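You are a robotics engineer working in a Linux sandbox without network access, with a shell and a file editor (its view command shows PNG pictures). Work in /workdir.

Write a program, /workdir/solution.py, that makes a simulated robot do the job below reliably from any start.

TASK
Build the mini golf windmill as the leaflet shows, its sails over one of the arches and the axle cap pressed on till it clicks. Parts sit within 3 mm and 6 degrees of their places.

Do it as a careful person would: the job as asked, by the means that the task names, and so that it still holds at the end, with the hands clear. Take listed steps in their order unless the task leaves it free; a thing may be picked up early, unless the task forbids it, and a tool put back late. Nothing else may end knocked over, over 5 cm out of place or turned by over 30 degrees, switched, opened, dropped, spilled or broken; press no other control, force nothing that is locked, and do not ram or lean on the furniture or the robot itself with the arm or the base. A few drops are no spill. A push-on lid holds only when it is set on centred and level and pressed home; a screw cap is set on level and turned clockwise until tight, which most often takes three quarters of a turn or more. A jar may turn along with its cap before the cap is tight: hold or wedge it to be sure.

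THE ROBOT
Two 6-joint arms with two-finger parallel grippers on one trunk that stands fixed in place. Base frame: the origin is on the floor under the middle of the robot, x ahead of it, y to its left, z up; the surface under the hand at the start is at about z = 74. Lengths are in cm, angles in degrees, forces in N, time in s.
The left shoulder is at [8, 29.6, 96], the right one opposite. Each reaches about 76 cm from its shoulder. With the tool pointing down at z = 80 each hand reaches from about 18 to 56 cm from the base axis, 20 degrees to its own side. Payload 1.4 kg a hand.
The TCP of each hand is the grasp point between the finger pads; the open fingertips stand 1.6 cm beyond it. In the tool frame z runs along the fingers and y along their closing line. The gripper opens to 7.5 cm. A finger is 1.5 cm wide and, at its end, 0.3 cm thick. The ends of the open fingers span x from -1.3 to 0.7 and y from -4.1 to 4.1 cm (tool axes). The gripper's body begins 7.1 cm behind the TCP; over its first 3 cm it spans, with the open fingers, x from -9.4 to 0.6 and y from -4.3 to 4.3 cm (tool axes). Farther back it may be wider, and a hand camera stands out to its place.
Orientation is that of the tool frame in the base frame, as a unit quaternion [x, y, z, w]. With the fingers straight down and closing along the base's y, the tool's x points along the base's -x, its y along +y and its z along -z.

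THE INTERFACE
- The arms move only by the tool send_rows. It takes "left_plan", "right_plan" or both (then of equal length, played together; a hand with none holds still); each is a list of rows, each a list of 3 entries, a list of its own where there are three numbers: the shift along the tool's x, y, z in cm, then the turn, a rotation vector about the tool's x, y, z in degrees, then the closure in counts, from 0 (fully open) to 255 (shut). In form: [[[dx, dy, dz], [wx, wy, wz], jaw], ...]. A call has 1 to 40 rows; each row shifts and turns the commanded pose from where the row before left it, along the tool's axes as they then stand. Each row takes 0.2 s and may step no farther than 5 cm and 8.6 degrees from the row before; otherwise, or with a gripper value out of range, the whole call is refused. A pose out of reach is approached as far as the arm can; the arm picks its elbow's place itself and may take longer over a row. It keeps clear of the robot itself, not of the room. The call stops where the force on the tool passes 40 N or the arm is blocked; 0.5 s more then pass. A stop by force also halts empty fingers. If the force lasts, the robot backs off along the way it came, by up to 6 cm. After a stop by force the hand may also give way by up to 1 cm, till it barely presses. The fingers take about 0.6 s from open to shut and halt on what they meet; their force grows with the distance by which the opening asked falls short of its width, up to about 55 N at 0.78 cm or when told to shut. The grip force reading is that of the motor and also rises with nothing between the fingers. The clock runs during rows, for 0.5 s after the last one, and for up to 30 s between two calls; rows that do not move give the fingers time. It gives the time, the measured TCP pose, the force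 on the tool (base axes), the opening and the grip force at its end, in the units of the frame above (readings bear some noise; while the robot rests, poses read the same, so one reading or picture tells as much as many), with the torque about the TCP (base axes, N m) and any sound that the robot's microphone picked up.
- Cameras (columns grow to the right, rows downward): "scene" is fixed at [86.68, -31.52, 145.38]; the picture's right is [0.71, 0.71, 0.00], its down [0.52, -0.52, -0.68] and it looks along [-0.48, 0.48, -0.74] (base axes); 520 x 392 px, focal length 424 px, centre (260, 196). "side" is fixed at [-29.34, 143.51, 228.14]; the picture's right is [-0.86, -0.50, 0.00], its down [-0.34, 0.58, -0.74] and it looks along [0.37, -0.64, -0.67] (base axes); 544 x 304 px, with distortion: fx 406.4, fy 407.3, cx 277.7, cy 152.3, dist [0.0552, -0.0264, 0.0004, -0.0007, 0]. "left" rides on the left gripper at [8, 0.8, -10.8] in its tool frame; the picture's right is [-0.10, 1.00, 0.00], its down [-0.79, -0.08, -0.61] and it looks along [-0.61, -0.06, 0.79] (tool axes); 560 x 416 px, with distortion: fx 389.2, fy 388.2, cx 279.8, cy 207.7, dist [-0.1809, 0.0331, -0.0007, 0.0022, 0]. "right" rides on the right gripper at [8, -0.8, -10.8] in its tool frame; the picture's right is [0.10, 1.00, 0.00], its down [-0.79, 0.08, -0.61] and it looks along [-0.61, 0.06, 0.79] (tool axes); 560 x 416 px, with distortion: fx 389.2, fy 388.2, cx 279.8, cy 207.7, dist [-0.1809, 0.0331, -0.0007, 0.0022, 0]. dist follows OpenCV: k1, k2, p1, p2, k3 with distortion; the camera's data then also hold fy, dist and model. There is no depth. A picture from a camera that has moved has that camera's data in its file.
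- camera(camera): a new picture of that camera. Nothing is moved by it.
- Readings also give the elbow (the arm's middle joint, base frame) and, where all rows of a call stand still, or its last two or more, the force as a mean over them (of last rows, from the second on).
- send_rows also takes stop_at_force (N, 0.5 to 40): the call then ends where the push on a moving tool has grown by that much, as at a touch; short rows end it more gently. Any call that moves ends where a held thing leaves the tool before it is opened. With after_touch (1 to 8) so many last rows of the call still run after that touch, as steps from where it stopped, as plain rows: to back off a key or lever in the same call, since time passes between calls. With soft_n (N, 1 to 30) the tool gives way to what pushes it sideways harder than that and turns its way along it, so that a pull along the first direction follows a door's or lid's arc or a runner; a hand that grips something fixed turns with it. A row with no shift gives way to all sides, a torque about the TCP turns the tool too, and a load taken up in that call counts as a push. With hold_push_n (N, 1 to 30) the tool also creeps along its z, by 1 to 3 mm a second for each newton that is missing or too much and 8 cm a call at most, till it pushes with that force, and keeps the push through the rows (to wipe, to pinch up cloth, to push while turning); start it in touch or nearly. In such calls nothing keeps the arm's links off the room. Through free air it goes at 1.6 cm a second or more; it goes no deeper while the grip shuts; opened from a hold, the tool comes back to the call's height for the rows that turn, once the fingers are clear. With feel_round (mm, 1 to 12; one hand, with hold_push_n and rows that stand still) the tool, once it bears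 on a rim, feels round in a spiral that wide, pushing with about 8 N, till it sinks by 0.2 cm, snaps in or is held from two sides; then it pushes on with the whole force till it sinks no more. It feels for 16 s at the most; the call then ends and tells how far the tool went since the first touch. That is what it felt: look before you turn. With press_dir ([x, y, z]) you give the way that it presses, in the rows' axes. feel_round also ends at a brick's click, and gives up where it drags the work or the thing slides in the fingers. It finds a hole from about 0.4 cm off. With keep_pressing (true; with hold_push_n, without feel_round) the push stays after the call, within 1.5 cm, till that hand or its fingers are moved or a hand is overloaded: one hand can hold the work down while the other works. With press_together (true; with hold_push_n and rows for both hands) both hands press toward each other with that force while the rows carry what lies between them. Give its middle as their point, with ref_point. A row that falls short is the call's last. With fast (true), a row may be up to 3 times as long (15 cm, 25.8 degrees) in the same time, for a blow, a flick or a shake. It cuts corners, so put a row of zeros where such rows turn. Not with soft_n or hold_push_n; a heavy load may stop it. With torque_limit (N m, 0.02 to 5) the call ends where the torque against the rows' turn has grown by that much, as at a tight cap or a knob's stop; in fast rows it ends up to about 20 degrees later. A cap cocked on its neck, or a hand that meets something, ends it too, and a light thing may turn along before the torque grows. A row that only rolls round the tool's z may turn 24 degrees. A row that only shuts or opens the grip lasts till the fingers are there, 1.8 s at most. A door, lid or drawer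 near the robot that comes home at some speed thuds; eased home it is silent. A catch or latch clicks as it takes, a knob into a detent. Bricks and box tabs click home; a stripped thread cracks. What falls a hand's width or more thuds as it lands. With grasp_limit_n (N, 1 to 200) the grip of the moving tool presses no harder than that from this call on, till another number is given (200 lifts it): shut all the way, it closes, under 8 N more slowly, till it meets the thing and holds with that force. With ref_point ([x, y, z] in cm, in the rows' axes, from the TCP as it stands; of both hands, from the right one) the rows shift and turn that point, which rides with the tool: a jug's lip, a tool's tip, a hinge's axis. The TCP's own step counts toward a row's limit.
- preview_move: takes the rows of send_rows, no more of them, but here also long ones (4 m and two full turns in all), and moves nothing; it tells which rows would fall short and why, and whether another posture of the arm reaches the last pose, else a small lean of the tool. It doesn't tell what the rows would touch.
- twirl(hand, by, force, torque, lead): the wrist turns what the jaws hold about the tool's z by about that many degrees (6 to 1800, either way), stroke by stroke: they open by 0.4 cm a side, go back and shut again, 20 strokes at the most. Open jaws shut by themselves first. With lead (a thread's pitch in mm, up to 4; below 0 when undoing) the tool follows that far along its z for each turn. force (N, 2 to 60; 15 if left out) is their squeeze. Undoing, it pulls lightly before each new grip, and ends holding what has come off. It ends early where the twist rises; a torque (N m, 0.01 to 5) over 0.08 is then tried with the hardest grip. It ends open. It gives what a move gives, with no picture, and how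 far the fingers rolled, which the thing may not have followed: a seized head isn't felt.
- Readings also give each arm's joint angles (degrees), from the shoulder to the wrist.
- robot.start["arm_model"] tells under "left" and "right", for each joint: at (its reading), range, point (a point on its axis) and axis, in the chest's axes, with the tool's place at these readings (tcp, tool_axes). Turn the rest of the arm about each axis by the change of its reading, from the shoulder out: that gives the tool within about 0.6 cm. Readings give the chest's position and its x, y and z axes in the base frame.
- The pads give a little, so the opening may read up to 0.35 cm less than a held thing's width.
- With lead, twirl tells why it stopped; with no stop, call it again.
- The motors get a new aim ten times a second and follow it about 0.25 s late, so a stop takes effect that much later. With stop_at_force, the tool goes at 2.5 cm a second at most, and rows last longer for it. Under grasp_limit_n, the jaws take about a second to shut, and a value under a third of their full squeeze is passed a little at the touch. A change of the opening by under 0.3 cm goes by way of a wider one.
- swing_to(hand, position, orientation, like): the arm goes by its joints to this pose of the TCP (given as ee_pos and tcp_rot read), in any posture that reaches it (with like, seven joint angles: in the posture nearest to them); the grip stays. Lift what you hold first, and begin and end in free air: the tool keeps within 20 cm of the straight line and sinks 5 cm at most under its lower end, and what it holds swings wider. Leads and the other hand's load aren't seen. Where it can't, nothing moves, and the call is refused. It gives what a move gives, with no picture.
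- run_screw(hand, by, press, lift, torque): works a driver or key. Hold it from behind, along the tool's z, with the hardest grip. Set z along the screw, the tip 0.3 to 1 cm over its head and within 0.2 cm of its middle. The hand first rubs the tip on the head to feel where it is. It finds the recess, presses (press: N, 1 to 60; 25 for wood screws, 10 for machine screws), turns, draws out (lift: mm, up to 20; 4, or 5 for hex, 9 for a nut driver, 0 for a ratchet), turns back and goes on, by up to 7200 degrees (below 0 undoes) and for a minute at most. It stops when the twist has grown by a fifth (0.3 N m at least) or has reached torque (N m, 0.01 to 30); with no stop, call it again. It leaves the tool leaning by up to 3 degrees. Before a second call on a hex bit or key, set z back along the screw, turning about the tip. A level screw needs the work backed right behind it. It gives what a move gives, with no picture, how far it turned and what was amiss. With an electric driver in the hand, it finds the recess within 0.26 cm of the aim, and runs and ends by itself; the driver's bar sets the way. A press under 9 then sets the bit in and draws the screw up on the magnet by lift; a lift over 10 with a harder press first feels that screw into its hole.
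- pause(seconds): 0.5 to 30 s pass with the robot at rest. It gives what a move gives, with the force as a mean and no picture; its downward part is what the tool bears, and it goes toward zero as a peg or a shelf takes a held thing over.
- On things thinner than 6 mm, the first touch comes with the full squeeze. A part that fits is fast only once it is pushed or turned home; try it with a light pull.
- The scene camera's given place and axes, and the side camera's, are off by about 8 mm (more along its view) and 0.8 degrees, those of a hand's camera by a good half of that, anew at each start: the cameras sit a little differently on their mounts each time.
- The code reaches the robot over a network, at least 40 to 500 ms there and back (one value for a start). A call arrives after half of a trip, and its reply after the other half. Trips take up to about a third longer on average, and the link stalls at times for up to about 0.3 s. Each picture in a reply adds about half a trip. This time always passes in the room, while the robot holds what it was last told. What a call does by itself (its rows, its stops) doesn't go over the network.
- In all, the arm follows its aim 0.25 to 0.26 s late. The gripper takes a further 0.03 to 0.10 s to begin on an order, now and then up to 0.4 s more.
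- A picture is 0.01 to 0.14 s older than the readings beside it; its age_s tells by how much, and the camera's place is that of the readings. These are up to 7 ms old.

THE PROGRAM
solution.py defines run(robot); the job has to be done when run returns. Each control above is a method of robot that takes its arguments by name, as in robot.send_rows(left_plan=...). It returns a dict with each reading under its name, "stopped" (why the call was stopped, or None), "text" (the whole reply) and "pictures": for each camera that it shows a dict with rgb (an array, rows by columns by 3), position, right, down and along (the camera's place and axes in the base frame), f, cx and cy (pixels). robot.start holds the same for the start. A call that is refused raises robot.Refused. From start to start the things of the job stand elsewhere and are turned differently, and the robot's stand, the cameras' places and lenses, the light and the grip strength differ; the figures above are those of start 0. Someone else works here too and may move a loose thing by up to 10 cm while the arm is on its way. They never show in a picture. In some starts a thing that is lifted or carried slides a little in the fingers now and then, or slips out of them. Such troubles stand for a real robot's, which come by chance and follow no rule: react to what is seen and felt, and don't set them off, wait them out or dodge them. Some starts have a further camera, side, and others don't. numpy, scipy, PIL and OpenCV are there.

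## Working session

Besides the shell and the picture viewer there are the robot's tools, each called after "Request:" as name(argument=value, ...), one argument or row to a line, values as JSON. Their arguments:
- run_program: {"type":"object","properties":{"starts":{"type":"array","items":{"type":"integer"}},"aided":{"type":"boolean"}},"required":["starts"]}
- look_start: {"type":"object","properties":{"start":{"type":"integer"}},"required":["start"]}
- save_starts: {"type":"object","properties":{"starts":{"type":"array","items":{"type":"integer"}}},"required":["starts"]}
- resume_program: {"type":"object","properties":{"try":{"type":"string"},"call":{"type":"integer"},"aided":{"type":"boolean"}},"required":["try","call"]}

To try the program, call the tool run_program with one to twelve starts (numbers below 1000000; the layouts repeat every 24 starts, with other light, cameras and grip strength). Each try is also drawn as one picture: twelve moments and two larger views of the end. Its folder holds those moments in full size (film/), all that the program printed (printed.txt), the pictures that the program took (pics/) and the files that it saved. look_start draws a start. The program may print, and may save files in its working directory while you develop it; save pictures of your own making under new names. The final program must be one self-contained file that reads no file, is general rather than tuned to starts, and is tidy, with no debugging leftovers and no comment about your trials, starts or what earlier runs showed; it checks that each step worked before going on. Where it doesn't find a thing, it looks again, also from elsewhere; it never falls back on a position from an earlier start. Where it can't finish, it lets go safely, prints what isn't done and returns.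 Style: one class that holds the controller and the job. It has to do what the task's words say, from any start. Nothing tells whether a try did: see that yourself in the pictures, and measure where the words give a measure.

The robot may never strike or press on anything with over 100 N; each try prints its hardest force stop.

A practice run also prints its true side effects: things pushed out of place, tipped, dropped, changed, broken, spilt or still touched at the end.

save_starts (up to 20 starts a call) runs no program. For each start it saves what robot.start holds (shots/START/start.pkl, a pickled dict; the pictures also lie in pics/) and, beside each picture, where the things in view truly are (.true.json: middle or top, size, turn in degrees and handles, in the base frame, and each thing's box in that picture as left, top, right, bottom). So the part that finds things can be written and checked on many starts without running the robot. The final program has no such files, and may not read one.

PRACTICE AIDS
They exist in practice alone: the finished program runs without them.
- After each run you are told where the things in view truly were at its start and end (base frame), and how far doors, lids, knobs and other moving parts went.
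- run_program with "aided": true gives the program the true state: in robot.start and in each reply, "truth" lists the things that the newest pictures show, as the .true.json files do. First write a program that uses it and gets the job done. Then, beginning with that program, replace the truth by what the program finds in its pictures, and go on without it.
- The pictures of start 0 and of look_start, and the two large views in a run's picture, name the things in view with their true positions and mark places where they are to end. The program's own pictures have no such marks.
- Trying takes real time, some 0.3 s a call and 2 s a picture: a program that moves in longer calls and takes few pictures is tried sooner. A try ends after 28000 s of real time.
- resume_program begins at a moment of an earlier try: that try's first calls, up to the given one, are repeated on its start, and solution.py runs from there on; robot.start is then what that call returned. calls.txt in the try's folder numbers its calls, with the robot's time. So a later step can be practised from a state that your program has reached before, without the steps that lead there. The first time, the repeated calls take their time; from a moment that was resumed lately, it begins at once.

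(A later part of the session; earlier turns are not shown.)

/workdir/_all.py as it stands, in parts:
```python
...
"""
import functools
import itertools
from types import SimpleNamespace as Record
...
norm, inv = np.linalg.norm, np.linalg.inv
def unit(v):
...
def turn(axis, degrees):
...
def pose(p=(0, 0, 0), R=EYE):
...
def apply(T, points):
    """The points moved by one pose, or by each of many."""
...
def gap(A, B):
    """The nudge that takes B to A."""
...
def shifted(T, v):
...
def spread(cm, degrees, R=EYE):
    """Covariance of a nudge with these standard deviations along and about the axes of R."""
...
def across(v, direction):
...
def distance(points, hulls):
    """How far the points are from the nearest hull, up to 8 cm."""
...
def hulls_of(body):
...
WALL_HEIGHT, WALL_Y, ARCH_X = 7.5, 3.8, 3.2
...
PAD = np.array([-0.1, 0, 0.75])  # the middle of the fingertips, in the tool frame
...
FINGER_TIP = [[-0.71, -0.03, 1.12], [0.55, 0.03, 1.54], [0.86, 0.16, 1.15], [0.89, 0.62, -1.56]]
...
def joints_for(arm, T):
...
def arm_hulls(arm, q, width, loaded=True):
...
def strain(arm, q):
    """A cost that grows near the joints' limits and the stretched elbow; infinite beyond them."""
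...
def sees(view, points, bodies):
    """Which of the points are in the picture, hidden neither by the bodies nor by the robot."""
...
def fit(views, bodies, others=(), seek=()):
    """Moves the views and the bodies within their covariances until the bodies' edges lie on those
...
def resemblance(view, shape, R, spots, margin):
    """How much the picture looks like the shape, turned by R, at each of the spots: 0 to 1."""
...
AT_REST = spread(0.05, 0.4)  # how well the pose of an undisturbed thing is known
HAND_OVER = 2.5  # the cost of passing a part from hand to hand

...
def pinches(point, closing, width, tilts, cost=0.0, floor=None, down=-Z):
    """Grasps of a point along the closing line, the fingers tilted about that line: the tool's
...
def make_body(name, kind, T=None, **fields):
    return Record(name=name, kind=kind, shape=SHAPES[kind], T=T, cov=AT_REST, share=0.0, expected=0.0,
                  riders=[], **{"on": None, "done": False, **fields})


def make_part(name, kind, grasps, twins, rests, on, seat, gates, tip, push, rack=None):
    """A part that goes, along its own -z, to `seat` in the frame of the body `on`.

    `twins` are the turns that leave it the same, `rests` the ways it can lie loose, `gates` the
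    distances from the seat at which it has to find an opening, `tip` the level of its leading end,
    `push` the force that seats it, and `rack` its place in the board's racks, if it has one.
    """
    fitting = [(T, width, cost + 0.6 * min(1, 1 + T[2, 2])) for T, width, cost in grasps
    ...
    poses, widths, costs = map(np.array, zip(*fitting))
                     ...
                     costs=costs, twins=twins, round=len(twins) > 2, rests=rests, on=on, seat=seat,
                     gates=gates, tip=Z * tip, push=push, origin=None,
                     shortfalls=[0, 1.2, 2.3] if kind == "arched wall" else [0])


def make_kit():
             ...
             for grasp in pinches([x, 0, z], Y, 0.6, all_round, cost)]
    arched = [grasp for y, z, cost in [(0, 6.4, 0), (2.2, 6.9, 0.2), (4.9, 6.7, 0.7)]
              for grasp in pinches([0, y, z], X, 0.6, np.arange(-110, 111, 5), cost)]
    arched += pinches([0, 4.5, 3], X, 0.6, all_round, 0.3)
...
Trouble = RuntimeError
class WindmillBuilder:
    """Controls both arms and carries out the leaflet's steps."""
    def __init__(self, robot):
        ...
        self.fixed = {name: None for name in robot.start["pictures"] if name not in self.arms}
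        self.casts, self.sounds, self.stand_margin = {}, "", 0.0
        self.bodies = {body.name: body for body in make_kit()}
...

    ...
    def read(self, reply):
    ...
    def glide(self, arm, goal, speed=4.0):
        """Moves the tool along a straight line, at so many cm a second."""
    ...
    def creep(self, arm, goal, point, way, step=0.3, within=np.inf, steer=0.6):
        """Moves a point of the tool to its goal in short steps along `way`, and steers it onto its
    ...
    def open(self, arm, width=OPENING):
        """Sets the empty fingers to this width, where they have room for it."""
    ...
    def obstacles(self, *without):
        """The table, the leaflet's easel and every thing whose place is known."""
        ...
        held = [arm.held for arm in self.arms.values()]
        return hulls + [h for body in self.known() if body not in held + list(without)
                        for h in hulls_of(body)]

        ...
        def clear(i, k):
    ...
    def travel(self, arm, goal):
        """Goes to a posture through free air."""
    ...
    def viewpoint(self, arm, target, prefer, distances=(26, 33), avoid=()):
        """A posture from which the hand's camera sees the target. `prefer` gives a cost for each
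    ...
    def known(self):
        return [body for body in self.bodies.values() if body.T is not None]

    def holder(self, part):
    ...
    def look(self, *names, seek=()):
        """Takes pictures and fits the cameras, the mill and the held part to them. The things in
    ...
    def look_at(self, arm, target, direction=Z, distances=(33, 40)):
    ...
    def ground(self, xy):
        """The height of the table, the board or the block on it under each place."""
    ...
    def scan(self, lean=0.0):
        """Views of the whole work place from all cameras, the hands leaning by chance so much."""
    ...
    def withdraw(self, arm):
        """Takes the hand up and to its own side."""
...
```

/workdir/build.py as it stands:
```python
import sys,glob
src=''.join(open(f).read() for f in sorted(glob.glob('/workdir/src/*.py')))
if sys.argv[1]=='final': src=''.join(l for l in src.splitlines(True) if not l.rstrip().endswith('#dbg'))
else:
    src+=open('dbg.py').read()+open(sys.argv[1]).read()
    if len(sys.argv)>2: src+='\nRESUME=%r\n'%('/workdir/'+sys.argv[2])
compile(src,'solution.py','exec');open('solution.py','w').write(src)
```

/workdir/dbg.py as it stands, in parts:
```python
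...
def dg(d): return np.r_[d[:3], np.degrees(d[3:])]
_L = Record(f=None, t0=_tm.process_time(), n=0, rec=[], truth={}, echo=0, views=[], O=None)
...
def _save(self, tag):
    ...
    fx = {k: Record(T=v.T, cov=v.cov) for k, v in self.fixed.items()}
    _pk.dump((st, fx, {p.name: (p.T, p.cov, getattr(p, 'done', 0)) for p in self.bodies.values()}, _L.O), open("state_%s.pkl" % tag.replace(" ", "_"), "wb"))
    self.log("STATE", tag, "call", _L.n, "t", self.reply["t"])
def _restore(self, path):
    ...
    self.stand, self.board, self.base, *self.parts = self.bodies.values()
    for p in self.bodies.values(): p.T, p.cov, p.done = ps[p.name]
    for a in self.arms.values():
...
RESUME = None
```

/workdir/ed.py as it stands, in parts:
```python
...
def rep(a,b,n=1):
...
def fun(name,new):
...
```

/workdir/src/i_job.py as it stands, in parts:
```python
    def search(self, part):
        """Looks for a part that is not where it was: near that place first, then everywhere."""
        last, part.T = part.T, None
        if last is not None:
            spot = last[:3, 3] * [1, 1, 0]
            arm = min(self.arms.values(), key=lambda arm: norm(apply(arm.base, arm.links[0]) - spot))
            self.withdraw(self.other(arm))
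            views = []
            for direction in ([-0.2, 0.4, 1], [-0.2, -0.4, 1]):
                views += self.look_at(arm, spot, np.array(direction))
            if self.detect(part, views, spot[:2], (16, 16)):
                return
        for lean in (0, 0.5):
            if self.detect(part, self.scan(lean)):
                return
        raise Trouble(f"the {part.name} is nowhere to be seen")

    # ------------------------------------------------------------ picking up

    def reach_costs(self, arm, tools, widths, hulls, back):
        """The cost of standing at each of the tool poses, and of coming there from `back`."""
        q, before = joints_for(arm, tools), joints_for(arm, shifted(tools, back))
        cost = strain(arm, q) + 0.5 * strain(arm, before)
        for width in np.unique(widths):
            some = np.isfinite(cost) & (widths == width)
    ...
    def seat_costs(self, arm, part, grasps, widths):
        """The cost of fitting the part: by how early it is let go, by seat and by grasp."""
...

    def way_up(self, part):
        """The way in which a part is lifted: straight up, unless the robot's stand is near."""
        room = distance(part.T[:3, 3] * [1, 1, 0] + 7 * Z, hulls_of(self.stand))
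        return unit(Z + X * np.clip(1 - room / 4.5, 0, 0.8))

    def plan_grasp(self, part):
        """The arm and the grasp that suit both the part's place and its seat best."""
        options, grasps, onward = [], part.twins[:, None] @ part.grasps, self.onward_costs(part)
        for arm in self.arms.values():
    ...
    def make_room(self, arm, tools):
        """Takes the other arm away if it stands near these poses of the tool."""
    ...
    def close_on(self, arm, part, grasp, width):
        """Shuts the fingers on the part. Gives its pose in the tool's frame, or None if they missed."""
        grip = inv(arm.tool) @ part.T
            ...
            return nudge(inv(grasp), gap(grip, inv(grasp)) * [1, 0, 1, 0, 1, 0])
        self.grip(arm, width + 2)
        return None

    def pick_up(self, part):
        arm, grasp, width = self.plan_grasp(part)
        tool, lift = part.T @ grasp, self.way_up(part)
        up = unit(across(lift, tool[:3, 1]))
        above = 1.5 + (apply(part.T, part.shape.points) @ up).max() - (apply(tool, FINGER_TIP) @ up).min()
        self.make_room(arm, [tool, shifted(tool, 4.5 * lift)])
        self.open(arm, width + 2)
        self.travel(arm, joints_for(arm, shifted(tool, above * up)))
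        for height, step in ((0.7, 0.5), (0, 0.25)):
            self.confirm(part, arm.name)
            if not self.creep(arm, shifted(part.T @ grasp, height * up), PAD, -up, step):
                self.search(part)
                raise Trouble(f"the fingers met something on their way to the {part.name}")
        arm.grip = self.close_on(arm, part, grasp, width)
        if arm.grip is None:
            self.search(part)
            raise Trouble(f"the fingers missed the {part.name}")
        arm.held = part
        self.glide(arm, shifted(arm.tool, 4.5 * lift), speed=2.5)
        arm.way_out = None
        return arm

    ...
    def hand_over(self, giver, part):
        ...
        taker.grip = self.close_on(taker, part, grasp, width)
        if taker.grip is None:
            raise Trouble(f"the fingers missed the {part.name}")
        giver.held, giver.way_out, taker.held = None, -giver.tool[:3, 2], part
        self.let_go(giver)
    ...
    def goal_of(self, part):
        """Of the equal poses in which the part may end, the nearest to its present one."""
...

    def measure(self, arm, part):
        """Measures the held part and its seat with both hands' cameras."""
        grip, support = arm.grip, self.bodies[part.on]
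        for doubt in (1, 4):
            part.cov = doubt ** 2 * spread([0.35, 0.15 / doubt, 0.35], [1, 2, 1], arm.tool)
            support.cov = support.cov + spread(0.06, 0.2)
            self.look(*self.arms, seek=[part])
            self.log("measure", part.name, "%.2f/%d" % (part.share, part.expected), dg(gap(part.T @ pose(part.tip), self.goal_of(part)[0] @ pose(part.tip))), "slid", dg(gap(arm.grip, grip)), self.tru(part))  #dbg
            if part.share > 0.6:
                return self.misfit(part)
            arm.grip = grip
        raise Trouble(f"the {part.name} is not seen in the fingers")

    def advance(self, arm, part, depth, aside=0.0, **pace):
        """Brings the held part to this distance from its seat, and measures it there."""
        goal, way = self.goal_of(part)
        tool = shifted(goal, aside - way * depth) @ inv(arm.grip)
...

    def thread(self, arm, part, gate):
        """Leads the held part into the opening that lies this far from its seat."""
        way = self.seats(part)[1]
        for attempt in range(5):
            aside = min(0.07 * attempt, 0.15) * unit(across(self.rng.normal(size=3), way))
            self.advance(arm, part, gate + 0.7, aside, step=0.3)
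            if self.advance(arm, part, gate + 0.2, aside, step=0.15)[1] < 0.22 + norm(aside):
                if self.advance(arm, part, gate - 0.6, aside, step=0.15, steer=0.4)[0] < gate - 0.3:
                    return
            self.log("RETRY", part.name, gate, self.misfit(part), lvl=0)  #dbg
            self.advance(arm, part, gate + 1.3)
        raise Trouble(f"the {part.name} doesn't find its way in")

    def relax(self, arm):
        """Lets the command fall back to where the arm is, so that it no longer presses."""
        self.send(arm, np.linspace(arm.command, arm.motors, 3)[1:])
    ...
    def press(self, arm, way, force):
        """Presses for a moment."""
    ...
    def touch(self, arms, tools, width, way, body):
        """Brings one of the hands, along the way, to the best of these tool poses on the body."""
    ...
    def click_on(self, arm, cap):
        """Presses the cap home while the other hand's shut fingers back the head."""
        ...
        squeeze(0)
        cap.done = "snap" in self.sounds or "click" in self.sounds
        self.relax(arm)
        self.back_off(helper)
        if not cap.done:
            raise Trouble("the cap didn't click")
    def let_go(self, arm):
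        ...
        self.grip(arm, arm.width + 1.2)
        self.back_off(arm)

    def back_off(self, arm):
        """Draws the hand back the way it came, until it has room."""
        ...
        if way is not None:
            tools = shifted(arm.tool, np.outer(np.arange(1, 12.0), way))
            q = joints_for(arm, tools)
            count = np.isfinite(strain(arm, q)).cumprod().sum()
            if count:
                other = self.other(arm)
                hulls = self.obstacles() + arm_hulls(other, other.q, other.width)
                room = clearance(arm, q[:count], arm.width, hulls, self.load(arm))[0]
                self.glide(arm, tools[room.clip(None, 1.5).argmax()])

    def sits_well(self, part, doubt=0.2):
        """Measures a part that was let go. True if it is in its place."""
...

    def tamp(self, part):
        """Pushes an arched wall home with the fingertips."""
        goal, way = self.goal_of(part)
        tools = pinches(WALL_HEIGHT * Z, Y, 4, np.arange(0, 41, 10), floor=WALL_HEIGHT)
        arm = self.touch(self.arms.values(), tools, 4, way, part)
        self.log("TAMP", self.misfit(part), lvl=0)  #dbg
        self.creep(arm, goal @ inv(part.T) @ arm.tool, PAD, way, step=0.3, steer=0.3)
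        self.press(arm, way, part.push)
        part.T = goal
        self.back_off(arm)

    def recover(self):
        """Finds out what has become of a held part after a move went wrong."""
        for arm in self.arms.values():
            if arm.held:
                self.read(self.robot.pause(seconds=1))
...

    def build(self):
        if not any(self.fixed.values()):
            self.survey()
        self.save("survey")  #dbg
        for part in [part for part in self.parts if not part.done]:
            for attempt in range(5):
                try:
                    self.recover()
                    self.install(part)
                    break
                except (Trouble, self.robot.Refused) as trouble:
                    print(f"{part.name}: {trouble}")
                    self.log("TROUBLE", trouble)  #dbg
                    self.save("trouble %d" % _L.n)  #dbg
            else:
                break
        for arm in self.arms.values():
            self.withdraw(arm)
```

```bash
cd /workdir; cp -r src old/src_0610; cat > e1.py <<'EOF'
from ed import *
# --- kit
rep('''HAND_OVER = 2.5  #''','''HAND_OVER = 4.0  #''')
rep('''riders=[], **{"on": None, "done": False, **fields})''','''riders=[], lost=T is None, **{"on": None, "done": False, **fields})''')
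rep('''push=push, origin=None,''','''push=push, origin=None, steady=False,''')
rep('''[(0, 6.4, 0), (2.2, 6.9, 0.2), (4.9, 6.7, 0.7)]
              for grasp in pinches([0, y, z], X, 0.6, np.arange(-110, 111, 5), cost)]''','''[(0, 6.4, 0), (0, 6.9, 0.2), (2.2, 6.9, 0.3), (4.9, 6.7, 0.7)]
              for grasp in pinches([0, y, z], X, 0.6, np.arange(-111, 112, 3), cost)]''')
# --- class
rep('''for body in self.known() if body not in held + list(without)
                        for h in hulls_of(body)]''','''for body in self.bodies.values()
                        if body.T is not None and body not in held + list(without) for h in hulls_of(body)]''')
rep('''return [body for body in self.bodies.values() if body.T is not None]''','''return [body for body in self.bodies.values() if not body.lost]''')
rep('''        self.back_off(arm)
        stops, path =''','''        if not np.isfinite(goal).all():
            raise Trouble(f"the {arm.name} arm's goal is out of reach")
        self.back_off(arm)
        stops, path =''')
fun('detect','''
    def try_pose(self, part, views, T, cov):
        """Fits a copy of the part to the views, from this pose on."""
        trial = make_body("trial", part.kind, T)
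        for _ in range(2):
            trial.cov = cov
            fit([Record(**vars(view)) for view in views], [trial], self.known(), seek=[trial])
        trial.share *= trial.expected > 15
        return trial

    def detect(self, part, views, hints=(), middle=(0, 0), half=(24, 38)):
        """Searches the views for a lost part: at the hinted poses, then in each way that it can lie."""
        tried = [self.try_pose(part, views, T, spread([0.3, 0.3, 0.6], 3, T)) for T in hints]
        self.log("hints", part.name, *["| %s %.2f/%d" % (t.T[:3, 3].round(1), t.share, t.expected) for t in tried])  #dbg
        best = max(tried, key=lambda trial: trial.share, default=None)
        if best and best.share > 0.75:
            part.T, part.cov, part.lost = best.T, best.cov, False
            return
        others, points = self.known(), part.shape.points
        centre = (points.min(0) + points.max(0)) / 2
        size = norm(points - centre, axis=1).max()
        margin = np.clip(0.12 * size, 0.22, 0.55)
        xy = np.stack(np.meshgrid(*(m + np.arange(-h, h, 1.5 * margin) for m, h in zip(middle, half))), -1)
        xy = xy.reshape(-1, 2)
        for rest in part.rests:
            height = -((points - centre) @ rest[2]).min()
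            spots = np.c_[xy, self.ground(xy) + height]
            free = distance(spots, self.obstacles(part)) > 0.5 * min(height, 1)
            seen = [free & sees(view, spots + 0.5 * height * Z, others) for view in views]
            upright = abs(rest[2, 2]) > 0.9
            period = {"sails": 90, "deck": 180}.get(part.kind, 1) if upright else 360 / (1 + part.round)
            guesses = []
            for R in turn(Z, np.arange(0, period, np.degrees(2 * margin / size))) @ rest:
                total, weight = np.zeros(len(xy)), np.full(len(xy), 0.15)
                for view, here in zip(views, seen):
                    sharpness = np.minimum(1, view.focal[0] / norm(spots[here] - view.T[:3, 3], axis=1) / 10)
                    total[here] += sharpness * resemblance(view, part.shape, R, spots[here] - R @ centre, margin)
                    weight[here] += sharpness
                scores = total / weight
                guesses += [(scores[i], pose(spots[i] - R @ centre, R)) for i in np.argsort(-scores)[:60]]
            guesses.sort(key=lambda guess: -guess[0])
            tried = []
            for score, T in guesses:
                if len(tried) < 5 and all(norm(apply(T, centre) - apply(t.T, centre)) > 1.5 for t in tried):
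                    tried.append(self.try_pose(part, views, T, spread([margin, margin, 0.25], 7)))
                    tried[-1].score = score
                    if tried[-1].share > 0.9 and tried[-1].expected > 30:
                        break
            self.log("detect", part.name, *["| %s %.2f %.2f/%d" % (t.T[:3, 3].round(1), t.score, t.share, t.expected) for t in tried])  #dbg
            best = max(tried, key=lambda trial: trial.share + trial.score)
            if best.share > 0.8 and best.score > 0.2:
                part.T, part.cov, part.lost = best.T, best.cov, False
                return
''')
fun('search','''
    def search(self, part):
        """Looks for a part: where it was and on its way to its seat first, then everywhere."""
        (seats, way), last, part.lost = self.seats(part), part.T, True
        hints = [T for T in (last, part.origin) if T is not None]
        if part.origin is not None:
            hints += list(shifted(self.goal_of(part)[0], np.outer(np.arange(0, part.gates[0] + 0.5), -way)))
        if last is not None:
            spot = last[:3, 3] * [1, 1, 0.6]
            arm = min(self.arms.values(), key=lambda arm: norm(apply(arm.base, arm.links[0]) - spot))
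            self.withdraw(self.other(arm))
            views = []
            for direction in self.rng.normal([[-0.1, -0.6, 1], [-0.8, 0, 1], [-0.1, 0.6, 1]], 0.12):
                with contextlib.suppress(Trouble):
                    views += self.look_at(arm, spot, direction)
            if views:
                self.detect(part, views, hints, spot[:2], (16, 16))
        if part.lost:
            self.detect(part, self.scan(lean=0.3), hints)
        if part.lost:
            raise Trouble(f"the {part.name} is nowhere to be seen")
        part.steady = last is not None and norm(gap(part.T, last)[:3]) < 0.5
        self.log("FOUND", part.name, part.T[:3, 3], part.steady, self.misfit(part), lvl=0)  #dbg
''')
rep("import functools\n","import contextlib\nimport functools\n")
fun('way_up','''
    def way_up(self, part):
        """The way out of the part's place: straight up, unless its seat or the robot's stand is near."""
        if self.is_engaged(part):
            return -self.seats(part)[1]
        room = distance(part.T[:3, 3] * [1, 1, 0] + 7 * Z, hulls_of(self.stand))
        return unit(Z + X * np.clip(1 - room / 4.5, 0, 0.8))
''')
fun('confirm','''
    def confirm(self, arm, part):
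        """Measures anew the part that the hand is about to take."""
        for cameras in ([arm.name], [*self.arms, *self.fixed]):
            part.cov = part.cov + spread([0.2, 0.2, 0.05], [0.5, 0.5, 2])
            self.look(*cameras, seek=[part])
            self.log("confirm", part.name, "%.2f/%d" % (part.share, part.expected), part.T[:3, 3], self.tru(part))  #dbg
            if part.steady or (part.share > 0.65 and part.expected > 12):
                return
        raise Trouble(f"the {part.name} isn't seen where it was")
''')
fun('pick_up','''
    def pick_up(self, part):
        """Takes hold of the part, and lifts it unless it is already on its way into its seat."""
        arm, grasp, width = self.plan_grasp(part)
        tool, lift = part.T @ grasp, self.way_up(part)
        up = unit(across(lift, tool[:3, 1]))
        above = 1.5 + (apply(part.T, part.shape.points) @ up).max() - (apply(tool, FINGER_TIP) @ up).min()
        self.make_room(arm, [tool, shifted(tool, 4.5 * lift)])
        self.open(arm, width + 2)
        self.travel(arm, joints_for(arm, shifted(tool, above * up)))
        for height, step in ((0.7, 0.5), (0, 0.25)):
            self.confirm(arm, part)
            if not self.creep(arm, shifted(part.T @ grasp, height * up), PAD, -up, step):
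                raise Trouble(f"the fingers met something on their way to the {part.name}")
        arm.grip = self.close_on(arm, part, grasp, width)
        arm.held, arm.way_out, part.steady = part, lift, False
        if not self.is_engaged(part):
            part.origin = part.T
            self.glide(arm, shifted(arm.tool, 4.5 * lift), speed=2.5)
        return arm
''')
rep('''Gives its pose in the tool's frame, or None if they missed."""''','''Gives its pose in the tool's frame."""''')
rep('''        self.grip(arm, width + 2)
        return None
''','''        self.grip(arm, width + 2)
        raise Trouble(f"the fingers missed the {part.name}")
''')
rep('''        if taker.grip is None:
            raise Trouble(f"the fingers missed the {part.name}")
''','')
fun('carry','''
    def is_engaged(self, part):
        return (self.misfit(part) < [part.gates[0] + 0.3, 1, 20]).all()

    def is_seated(self, part):
        return (self.misfit(part) < [0.25, 0.3, 5]).all()

    def carry(self, arm, part):
        """Brings the part before its seat. Gives the arm that then holds it."""
        seats, way = self.seats(part)
        for hand_overs in range(4):
            cost = self.seat_costs(arm, part, inv(arm.grip)[None], arm.width).min(0)
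            if cost.min() < HAND_OVER + 3 + hand_overs:
                tools = shifted(seats[cost.argmin()] @ inv(arm.grip), np.outer([0, part.gates[0] + 2], -way))
                self.make_room(arm, tools)
                self.travel(arm, joints_for(arm, tools[1]))
                return arm
            arm = self.hand_over(arm, part)
        raise Trouble(f"the {part.name} lies badly in the fingers")

    def watch(self, arm, part, short):
        """Sets the other hand's camera where it sees from the side how the part goes in."""
        (goal, way), other = self.goal_of(part), self.other(arm)
        tool = shifted(goal, -way * short) @ inv(arm.grip)
        target = apply(goal, part.tip) - way * min(part.gates[0] + 1, 6)
        side = unit(np.cross(way, apply(tool, arm.mount[:3, 3]) - target))
        side = unit(side + self.rng.normal(0, 0.25 * min(self.setbacks, 2), 3))
        self.open(other)
        self.travel(other, self.viewpoint(other, target, lambda back: 3 * (1 - abs(back @ side)),
                                          avoid=arm_hulls(arm, joints_for(arm, tool), arm.width)))
        self.log("observer", other.name, unit((other.tool @ other.mount)[:3, 3] - target), "side", side)  #dbg
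''')
fun('measure','''
    def measure(self, arm, part):
        """Measures the held part and its seat with both hands' cameras."""
        grip, support = arm.grip, self.bodies[part.on]
        for doubt in (1, 4):
            part.cov = doubt ** 2 * spread([0.35, 0.15 / doubt, 0.35], [1, 2, 1], arm.tool)
            yielding = support.kind == "head" or doubt > 1
            sway = doubt * spread([0.3, 0.1, 0.1], [0.4, 0.8, 1]) if yielding else spread(0.06, 0.2)
            support.cov = support.cov + sway
            self.look(*self.arms, seek=[part] + [support] * yielding)
            self.log("measure", part.name, "%.2f/%d %.2f/%d" % (part.share, part.expected, support.share, support.expected), dg(gap(part.T @ pose(part.tip), self.goal_of(part)[0] @ pose(part.tip))), "slid", dg(gap(arm.grip, grip)), "on", support.T[:3, 3], self.tru(part))  #dbg
            if min(part.share, support.share) > 0.6:
                return self.misfit(part)
            arm.grip = grip
        raise Trouble(f"the {part.name} or its seat isn't seen where it should be")
''')
fun('thread','''
    def thread(self, arm, part, gate):
        """Leads the held part into the opening that lies this far from its seat."""
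        way = self.seats(part)[1]
        for attempt in range(5):
            aside = np.clip(0.07 * (attempt - 1), 0, 0.15) * unit(across(self.rng.normal(size=3), way))
            self.advance(arm, part, gate + 0.7, aside, step=0.3)
            lined_up = any(self.advance(arm, part, gate + 0.25, aside, step=0.15, within=0.05)[1]
                           < allowed + norm(aside) for allowed in (0.08, 0.11, 0.2))
            if lined_up and self.advance(arm, part, gate - 0.6, aside, step=0.45, steer=0.4)[0] < gate - 0.3:
                return
            self.log("RETRY", part.name, gate, self.misfit(part), lvl=0)  #dbg
            self.advance(arm, part, gate + 1.3)
        raise Trouble(f"the {part.name} doesn't find its way in")
''')
rep('''np.outer(np.arange(1, 12.0), way))''','''np.outer(np.arange(12), way))''')
rep('''            if count:
                other = self.other(arm)''','''            if count > 1:
                other = self.other(arm)''')
rep('''                self.glide(arm, tools[room.clip(None, 1.5).argmax()])''','''                if room[0] < 1.5:
                    self.glide(arm, tools[room.clip(None, 1.5).argmax()])''')
rep('''count = np.isfinite(strain(arm, q)).cumprod().sum()''','''count = 1 + np.isfinite(strain(arm, q[1:])).cumprod().sum()''')
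fun('sits_well','''
    def sits_well(self, part, doubt):
        """Measures a part that was let go, from other sides too if it doesn't seem to be in its place."""
        part.cov = spread([0.1, 0.1, doubt], [1, 1, 2], part.T)
        self.look(*self.arms, seek=[part])
        self.log("sits", part.name, "%.2f/%d" % (part.share, part.expected), self.misfit(part), self.tru(part))  #dbg
        if part.share < 0.6 or not self.is_seated(part):
            self.search(part)
        return self.is_seated(part)
''')
fun('install','''
    def insert(self, arm, part):
        """Fits the held part and lets it go. True if it then sits in its place."""
        if not self.is_engaged(part):
            arm = self.carry(arm, part)
        short = part.shortfalls[self.seat_costs(arm, part, inv(arm.grip)[None], arm.width).min(1).argmin()]
        self.watch(arm, part, short)
        self.save(part.name)  #dbg
        misfit, way = self.measure(arm, part), self.seats(part)[1]
        for gate in part.gates:
            if (misfit > [gate - 0.3, 0.3, 5]).any():
                self.thread(arm, part, gate)
        if part.kind == "cap":
            self.click_on(arm, part)
        elif self.advance(arm, part, short, step=0.3, steer=0.3)[0] > part.gates[-1] - 0.3:
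            raise Trouble(f"the {part.name} hasn't gone in")
        elif part.push and not short:
            self.press(arm, way, part.push)
        self.let_go(arm)
        part.T = shifted(part.T, way * short / 2)
        return self.sits_well(part, 0.2 + short / 2)

    def install(self, part):
        """One step of the leaflet, from whatever state an earlier attempt has left."""
        self.read(self.robot.pause(seconds=0.5))
        arm = self.holder(part)
        if arm and arm.width < 0.25:
            arm.held = None
        elif arm and self.setbacks % 3 == 0:
            self.put_back(arm)
        if not self.holder(part) and (part.lost or self.setbacks):
            self.search(part)
        if self.holder(part) or not self.is_seated(part) or (part.kind == "cap" and not self.clicked):
            seated = self.insert(self.holder(part) or self.pick_up(part), part)
            if not seated and not (part.kind == "arched wall" and self.tamp(part)):
                raise Trouble(f"the {part.name} doesn't sit in its place")
        part.T = part.T @ inv(self.goal_of(part)[0]) @ self.seats(part)[0][0]
        part.done = True
        self.log("RESULT", part.name, self.misfit(part), self.tru(part))  #dbg
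        self.save(part.name + " done")  #dbg
''')
fun('tamp','''
    def tamp(self, part):
        """Pushes an arched wall home with the fingertips. True if it then sits in its place."""
        if (self.misfit(part) > [part.gates[-1], 0.5, 8]).any():
            return False
        goal, way = self.goal_of(part)
        tools = pinches(WALL_HEIGHT * Z, Y, 4, np.arange(0, 41, 10), floor=WALL_HEIGHT)
        arm = self.touch(self.arms.values(), tools, 4, way, part)
        self.log("TAMP", self.misfit(part), lvl=0)  #dbg
        self.creep(arm, goal @ inv(part.T) @ arm.tool, PAD, way, step=0.3, steer=0.3)
        self.press(arm, way, part.push)
        part.T = goal
        self.back_off(arm)
        return self.sits_well(part, 0.5)
''')
rep('''        cap.done = "snap" in self.sounds or "click" in self.sounds
        self.relax(arm)
        self.back_off(helper)
        if not cap.done:''','''        self.clicked |= "snap" in self.sounds or "click" in self.sounds
        self.relax(arm)
        self.back_off(helper)
        if not self.clicked:''')
rep('''self.casts, self.sounds, self.stand_margin = {}, "", 0.0''','''self.casts, self.stand_margin = {}, 0.0
        self.sounds, self.clicked, self.setbacks = "", False, 0''')
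fun('recover','''
    def put_back(self, arm):
        """Leaves the held part where it is if its seat bears it, and else where it came from."""
        part = arm.held
        if self.misfit(part)[0] > part.gates[0] - 0.5 or not self.is_engaged(part):
            tools = shifted(part.origin @ inv(arm.grip), np.outer([4.5, 0], Z))
            self.withdraw(self.other(arm))
            self.travel(arm, joints_for(arm, tools[0]))
            self.look(arm.name)
            self.creep(arm, tools[1], PAD, -Z)
        self.relax(arm)
        self.let_go(arm)

    def persist(self, attempts, step, *arguments):
        """Carries out a step, and again if something goes wrong. False if it never worked."""
        for self.setbacks in range(attempts):
            try:
                step(*arguments)
                return True
            except (Trouble, self.robot.Refused) as trouble:
                print(f"Setback: {trouble}")
                self.log("TROUBLE", trouble)  #dbg
                self.save("trouble %d" % _L.n)  #dbg
        return False
''')
fun('build','''
    def build(self):
        """Goes through the leaflet as far as it can, and leaves the hands empty and clear."""
        if self.persist(3, self.survey):
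            for part in self.parts:
                if not part.done and not self.persist(7, self.install, part):
                    break
        for arm in self.arms.values():
            if arm.held:
                self.persist(3, self.put_back, arm)
        for arm in self.arms.values():
            self.persist(3, self.withdraw, arm)
        missing = [part.name for part in self.parts if not part.done]
        print(f"Not done: {', '.join(missing)}." if missing else "The windmill is built.")


def run(robot):
    WindmillBuilder(robot).build()
''')
EOF
python3 e1.py
cat > m5.py <<'EOF'
def main(b):
    if RESUME: b.survey = lambda: None
    b.build()
    print("t", b.reply["t"], "cpu %.0f" % (_tm.process_time() - _L.t0))
EOF
sed -i "s/(p.T, p.cov, getattr(p, 'done', 0)) for p/(p.T, p.cov, p.done, p.lost, getattr(p, 'origin', None)) for p/; s/p.T, p.cov, p.done = ps/p.T, p.cov, p.done, p.lost, p.origin = ps/" dbg.py
python3 build.py m5.py; cat t3.py dev.py; grep -n "sails" src/i_job.py
```

```text
exec(open('dev.py').read())
out=[]
WindmillBuilder.log=lambda s,*a,**k:out.append(a)
def ideal(n):
    b=WindmillBuilder(Still(load(n)));T=truth(n);O=getb(T)[1]+[0,0,74]
    for a in b.arms.values(): a.base=shifted(a.base,-O);set_motors(a,a.motors)
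    b.stand.T=pose(-O)
    for t in T:
        for nm,k,dz,dy in[('mill deck','deck',1.4,90),('sail cross','sails',.9,45),('tower tube','tube',0,0),('cork spacer','spacer',0,0),('yellow axle cap','cap',.62,0)]:
            if t['name']==nm: b.bodies[k].T=pose(t['centre']-O-Z*dz,turn(Z,t['yaw']+dy)@turn(Y,90*(t['tilt']>80)))
    return b
if __name__=='__main__':
  for n in (map(int,sys.argv[1:]) if sys.argv[1:] else range(24)):
    b=ideal(n);t=time.time();row=[]
    for p in b.parts:
        out.clear()
        if p.T is None: row.append('   none   ')
        else:
            try:
                a,g,w=b.plan_grasp(p);c=min(float(o[3].split()[0]) for o in out);row.append('%s%3.0f %4.1f '%(a.name[0],np.degrees(np.arccos(-g[2,2]*(1 if len(p.twins)<40 or g[2,2]<0 else -1))),c))
            except Trouble: row.append(' FAIL     ')
        p.T=b.seats(p)[0][0]
    print('%2d'%n,getb(truth(n))[1][:2].round(),'%.0fs'%(time.time()-t),*row)
  print([len(p.grasps) for p in b.parts])
import pickle,glob,time,sys,os
_s=''.join(open(f).read() for f in sorted(glob.glob('/workdir/src/*.py')));open('/workdir/_all.py','w').write(_s);exec(compile(_s,'/workdir/_all.py','exec'))
from mont import grid,pic
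from show import load,truth,getb
np.set_printoptions(precision=2,suppress=True,linewidth=170)
def rgb_of(v): return np.clip(v.level**2-20,0,255)
def draw(v,bodies,sc=2,crop=None,others=(),gain=1.,pad=12):
    im=cv2.resize(np.clip(rgb_of(v)[...,::-1]*gain,0,255).astype(np.uint8),None,fx=sc,fy=sc,interpolation=cv2.INTER_CUBIC)
    e=find_edges(v,list(bodies),others,3); a,s=match(e.offset,e.strength,np.zeros(len(e.points)),1.5)
    for p,k in zip(e.pixels,s):
        cv2.circle(im,tuple((((p+.5)*sc-.5)*16).astype(int)),14 if sc>1.2 else 8,(0,255,0) if k>.15 else (255,0,255),-1,cv2.LINE_AA,4)
    if isinstance(crop,str):
        if len(e.pixels): lo=np.maximum(e.pixels.min(0)-pad,0);hi=e.pixels.max(0)+pad; crop=[*lo,*hi]
        else: crop=None
    if crop is not None: c=np.maximum(np.array(crop)*sc,0).astype(int); im=im[c[1]:c[3],c[0]:c[2]]
    return im[::-1,::-1].copy() if v.size[0]==560 else im
def around(v,p,r):
    c=project(v,np.array(p,float));k=r*v.focal[0]/norm(p-v.T[:3,3]);return [*(c-k),*(c+k)],k
def zoom(v,bodies,p,r,size=400,**kw):
    cr,k=around(v,np.array(p,float),r);im=draw(v,bodies,min(size/2/k,8),cr,**kw)
    return im if im.size else np.zeros((10,10,3),np.uint8)
def rectify(v,o,u,w,ur,wr,res=40):
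    a=np.arange(ur[0],ur[1],1/res);b=np.arange(wr[1],wr[0],-1/res)
    P=np.array(o,float)+a[None,:,None]*u+b[:,None,None]*w
    im=np.clip(sample(rgb_of(v),project(v,P))*1.4,0,255).astype(np.uint8)[...,::-1].copy()
    for i in range(int(np.ceil(ur[0])),int(ur[1])+1):
        for j in range(int(np.ceil(wr[0])),int(wr[1])+1):
            cv2.circle(im,(round((i-ur[0])*res),round((wr[1]-j)*res)),3 if i==0 and j==0 else 1,(255,255,0),-1)
    return im
def dg(d): return np.r_[d[:3],np.degrees(d[3:])]
exec(open('/workdir/dbg.py').read())
class Still:
    Refused=ValueError
    def __init__(s,st): s.start=st
    def camera(s,camera): return s.start
class Replay:
    Refused=ValueError
    def __init__(s,rec): s.rec=rec;s.start=rec[0][2];s.i=0
    def __getattr__(s,k):
        def f(**kw):
            s.i+=1;_L.n=s.i;r=s.rec[s.i];assert r[0]==k,(s.i,r[0],k)
            if isinstance(r[2],str): raise s.Refused(r[2])
            return r[2]
        return f
def rundir(r): return sorted(glob.glob('/workdir/runs/%s'%r))[-1]
def loadrun(r): return pickle.load(open(rundir(r)+'/rec.pkl','rb'))
KIND={p.name:p.kind for p in make_kit()};KIND['board']='board'
def getview(R,call):
    c,name,T,cov,scr,B,cast=[v for v in R[1] if v[0]==call][-1]
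    v=make_view(name,R[0][call][2]['pictures'][name],cast);v.T,v.cov,v.screens,v.call=T,cov,list(scr.astype(float)),call
    return v,[make_body(k,KIND[k],T) for k,T in B.items()]
def state(path):
    b=WindmillBuilder.__new__(WindmillBuilder);_restore(b,glob.glob('/workdir/runs/'+path)[0]);return b
```

```bash
cd /workdir; cat > e2.py <<'EOF'
from ed import *
rep('''        self.read(self.robot.pause(seconds=0.5))
        arm = self.holder(part)''','''        self.read(self.robot.pause(seconds=1.5))
        arm = self.holder(part)''')
rep("elif arm and self.setbacks % 3 == 0:","elif arm and self.setbacks == 3:")
EOF
python3 e2.py; sed -i "s/^    return b$/    for p in b.bodies.values(): p.lost=p.T is None\n    return b/" t3.py; python3 t3.py 0 4 7 12; python3 build.py m5.py
```

```text
 0 [49.  9.] 9s l 40  0.2  l 30  0.1  l 51  4.2  l 36  1.0  r 40  0.8  l 40  0.3  l 40  0.3  l 10  0.3  r 10  0.1  r 10  0.1 
 4 [49.  4.] 9s l 40  0.3  l 30  0.2  r 69  3.4  l 42  0.8  r 40  0.3  l 40  0.2  l 50  0.3  r 10  0.2  r 10  0.1  l  0  0.3 
 7 [49. -6.] 10s l 40  1.4  l 40  0.4  r 66  2.9  r 42  0.8  r 40  0.2  r 40  0.2  r 50  0.3  r 10  0.4  r 10  0.1  r 10  0.1 
12 [34.  9.] 11s l 20  0.1  l 10  0.0  l 18  0.4  l 15  0.8  r 30  0.2  r 40  0.2  l 10  0.7  l 20  1.5  r 20  0.2  l 30  0.6 
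[288, 288, 672, 672, 284, 44, 72, 14, 10, 10]
```

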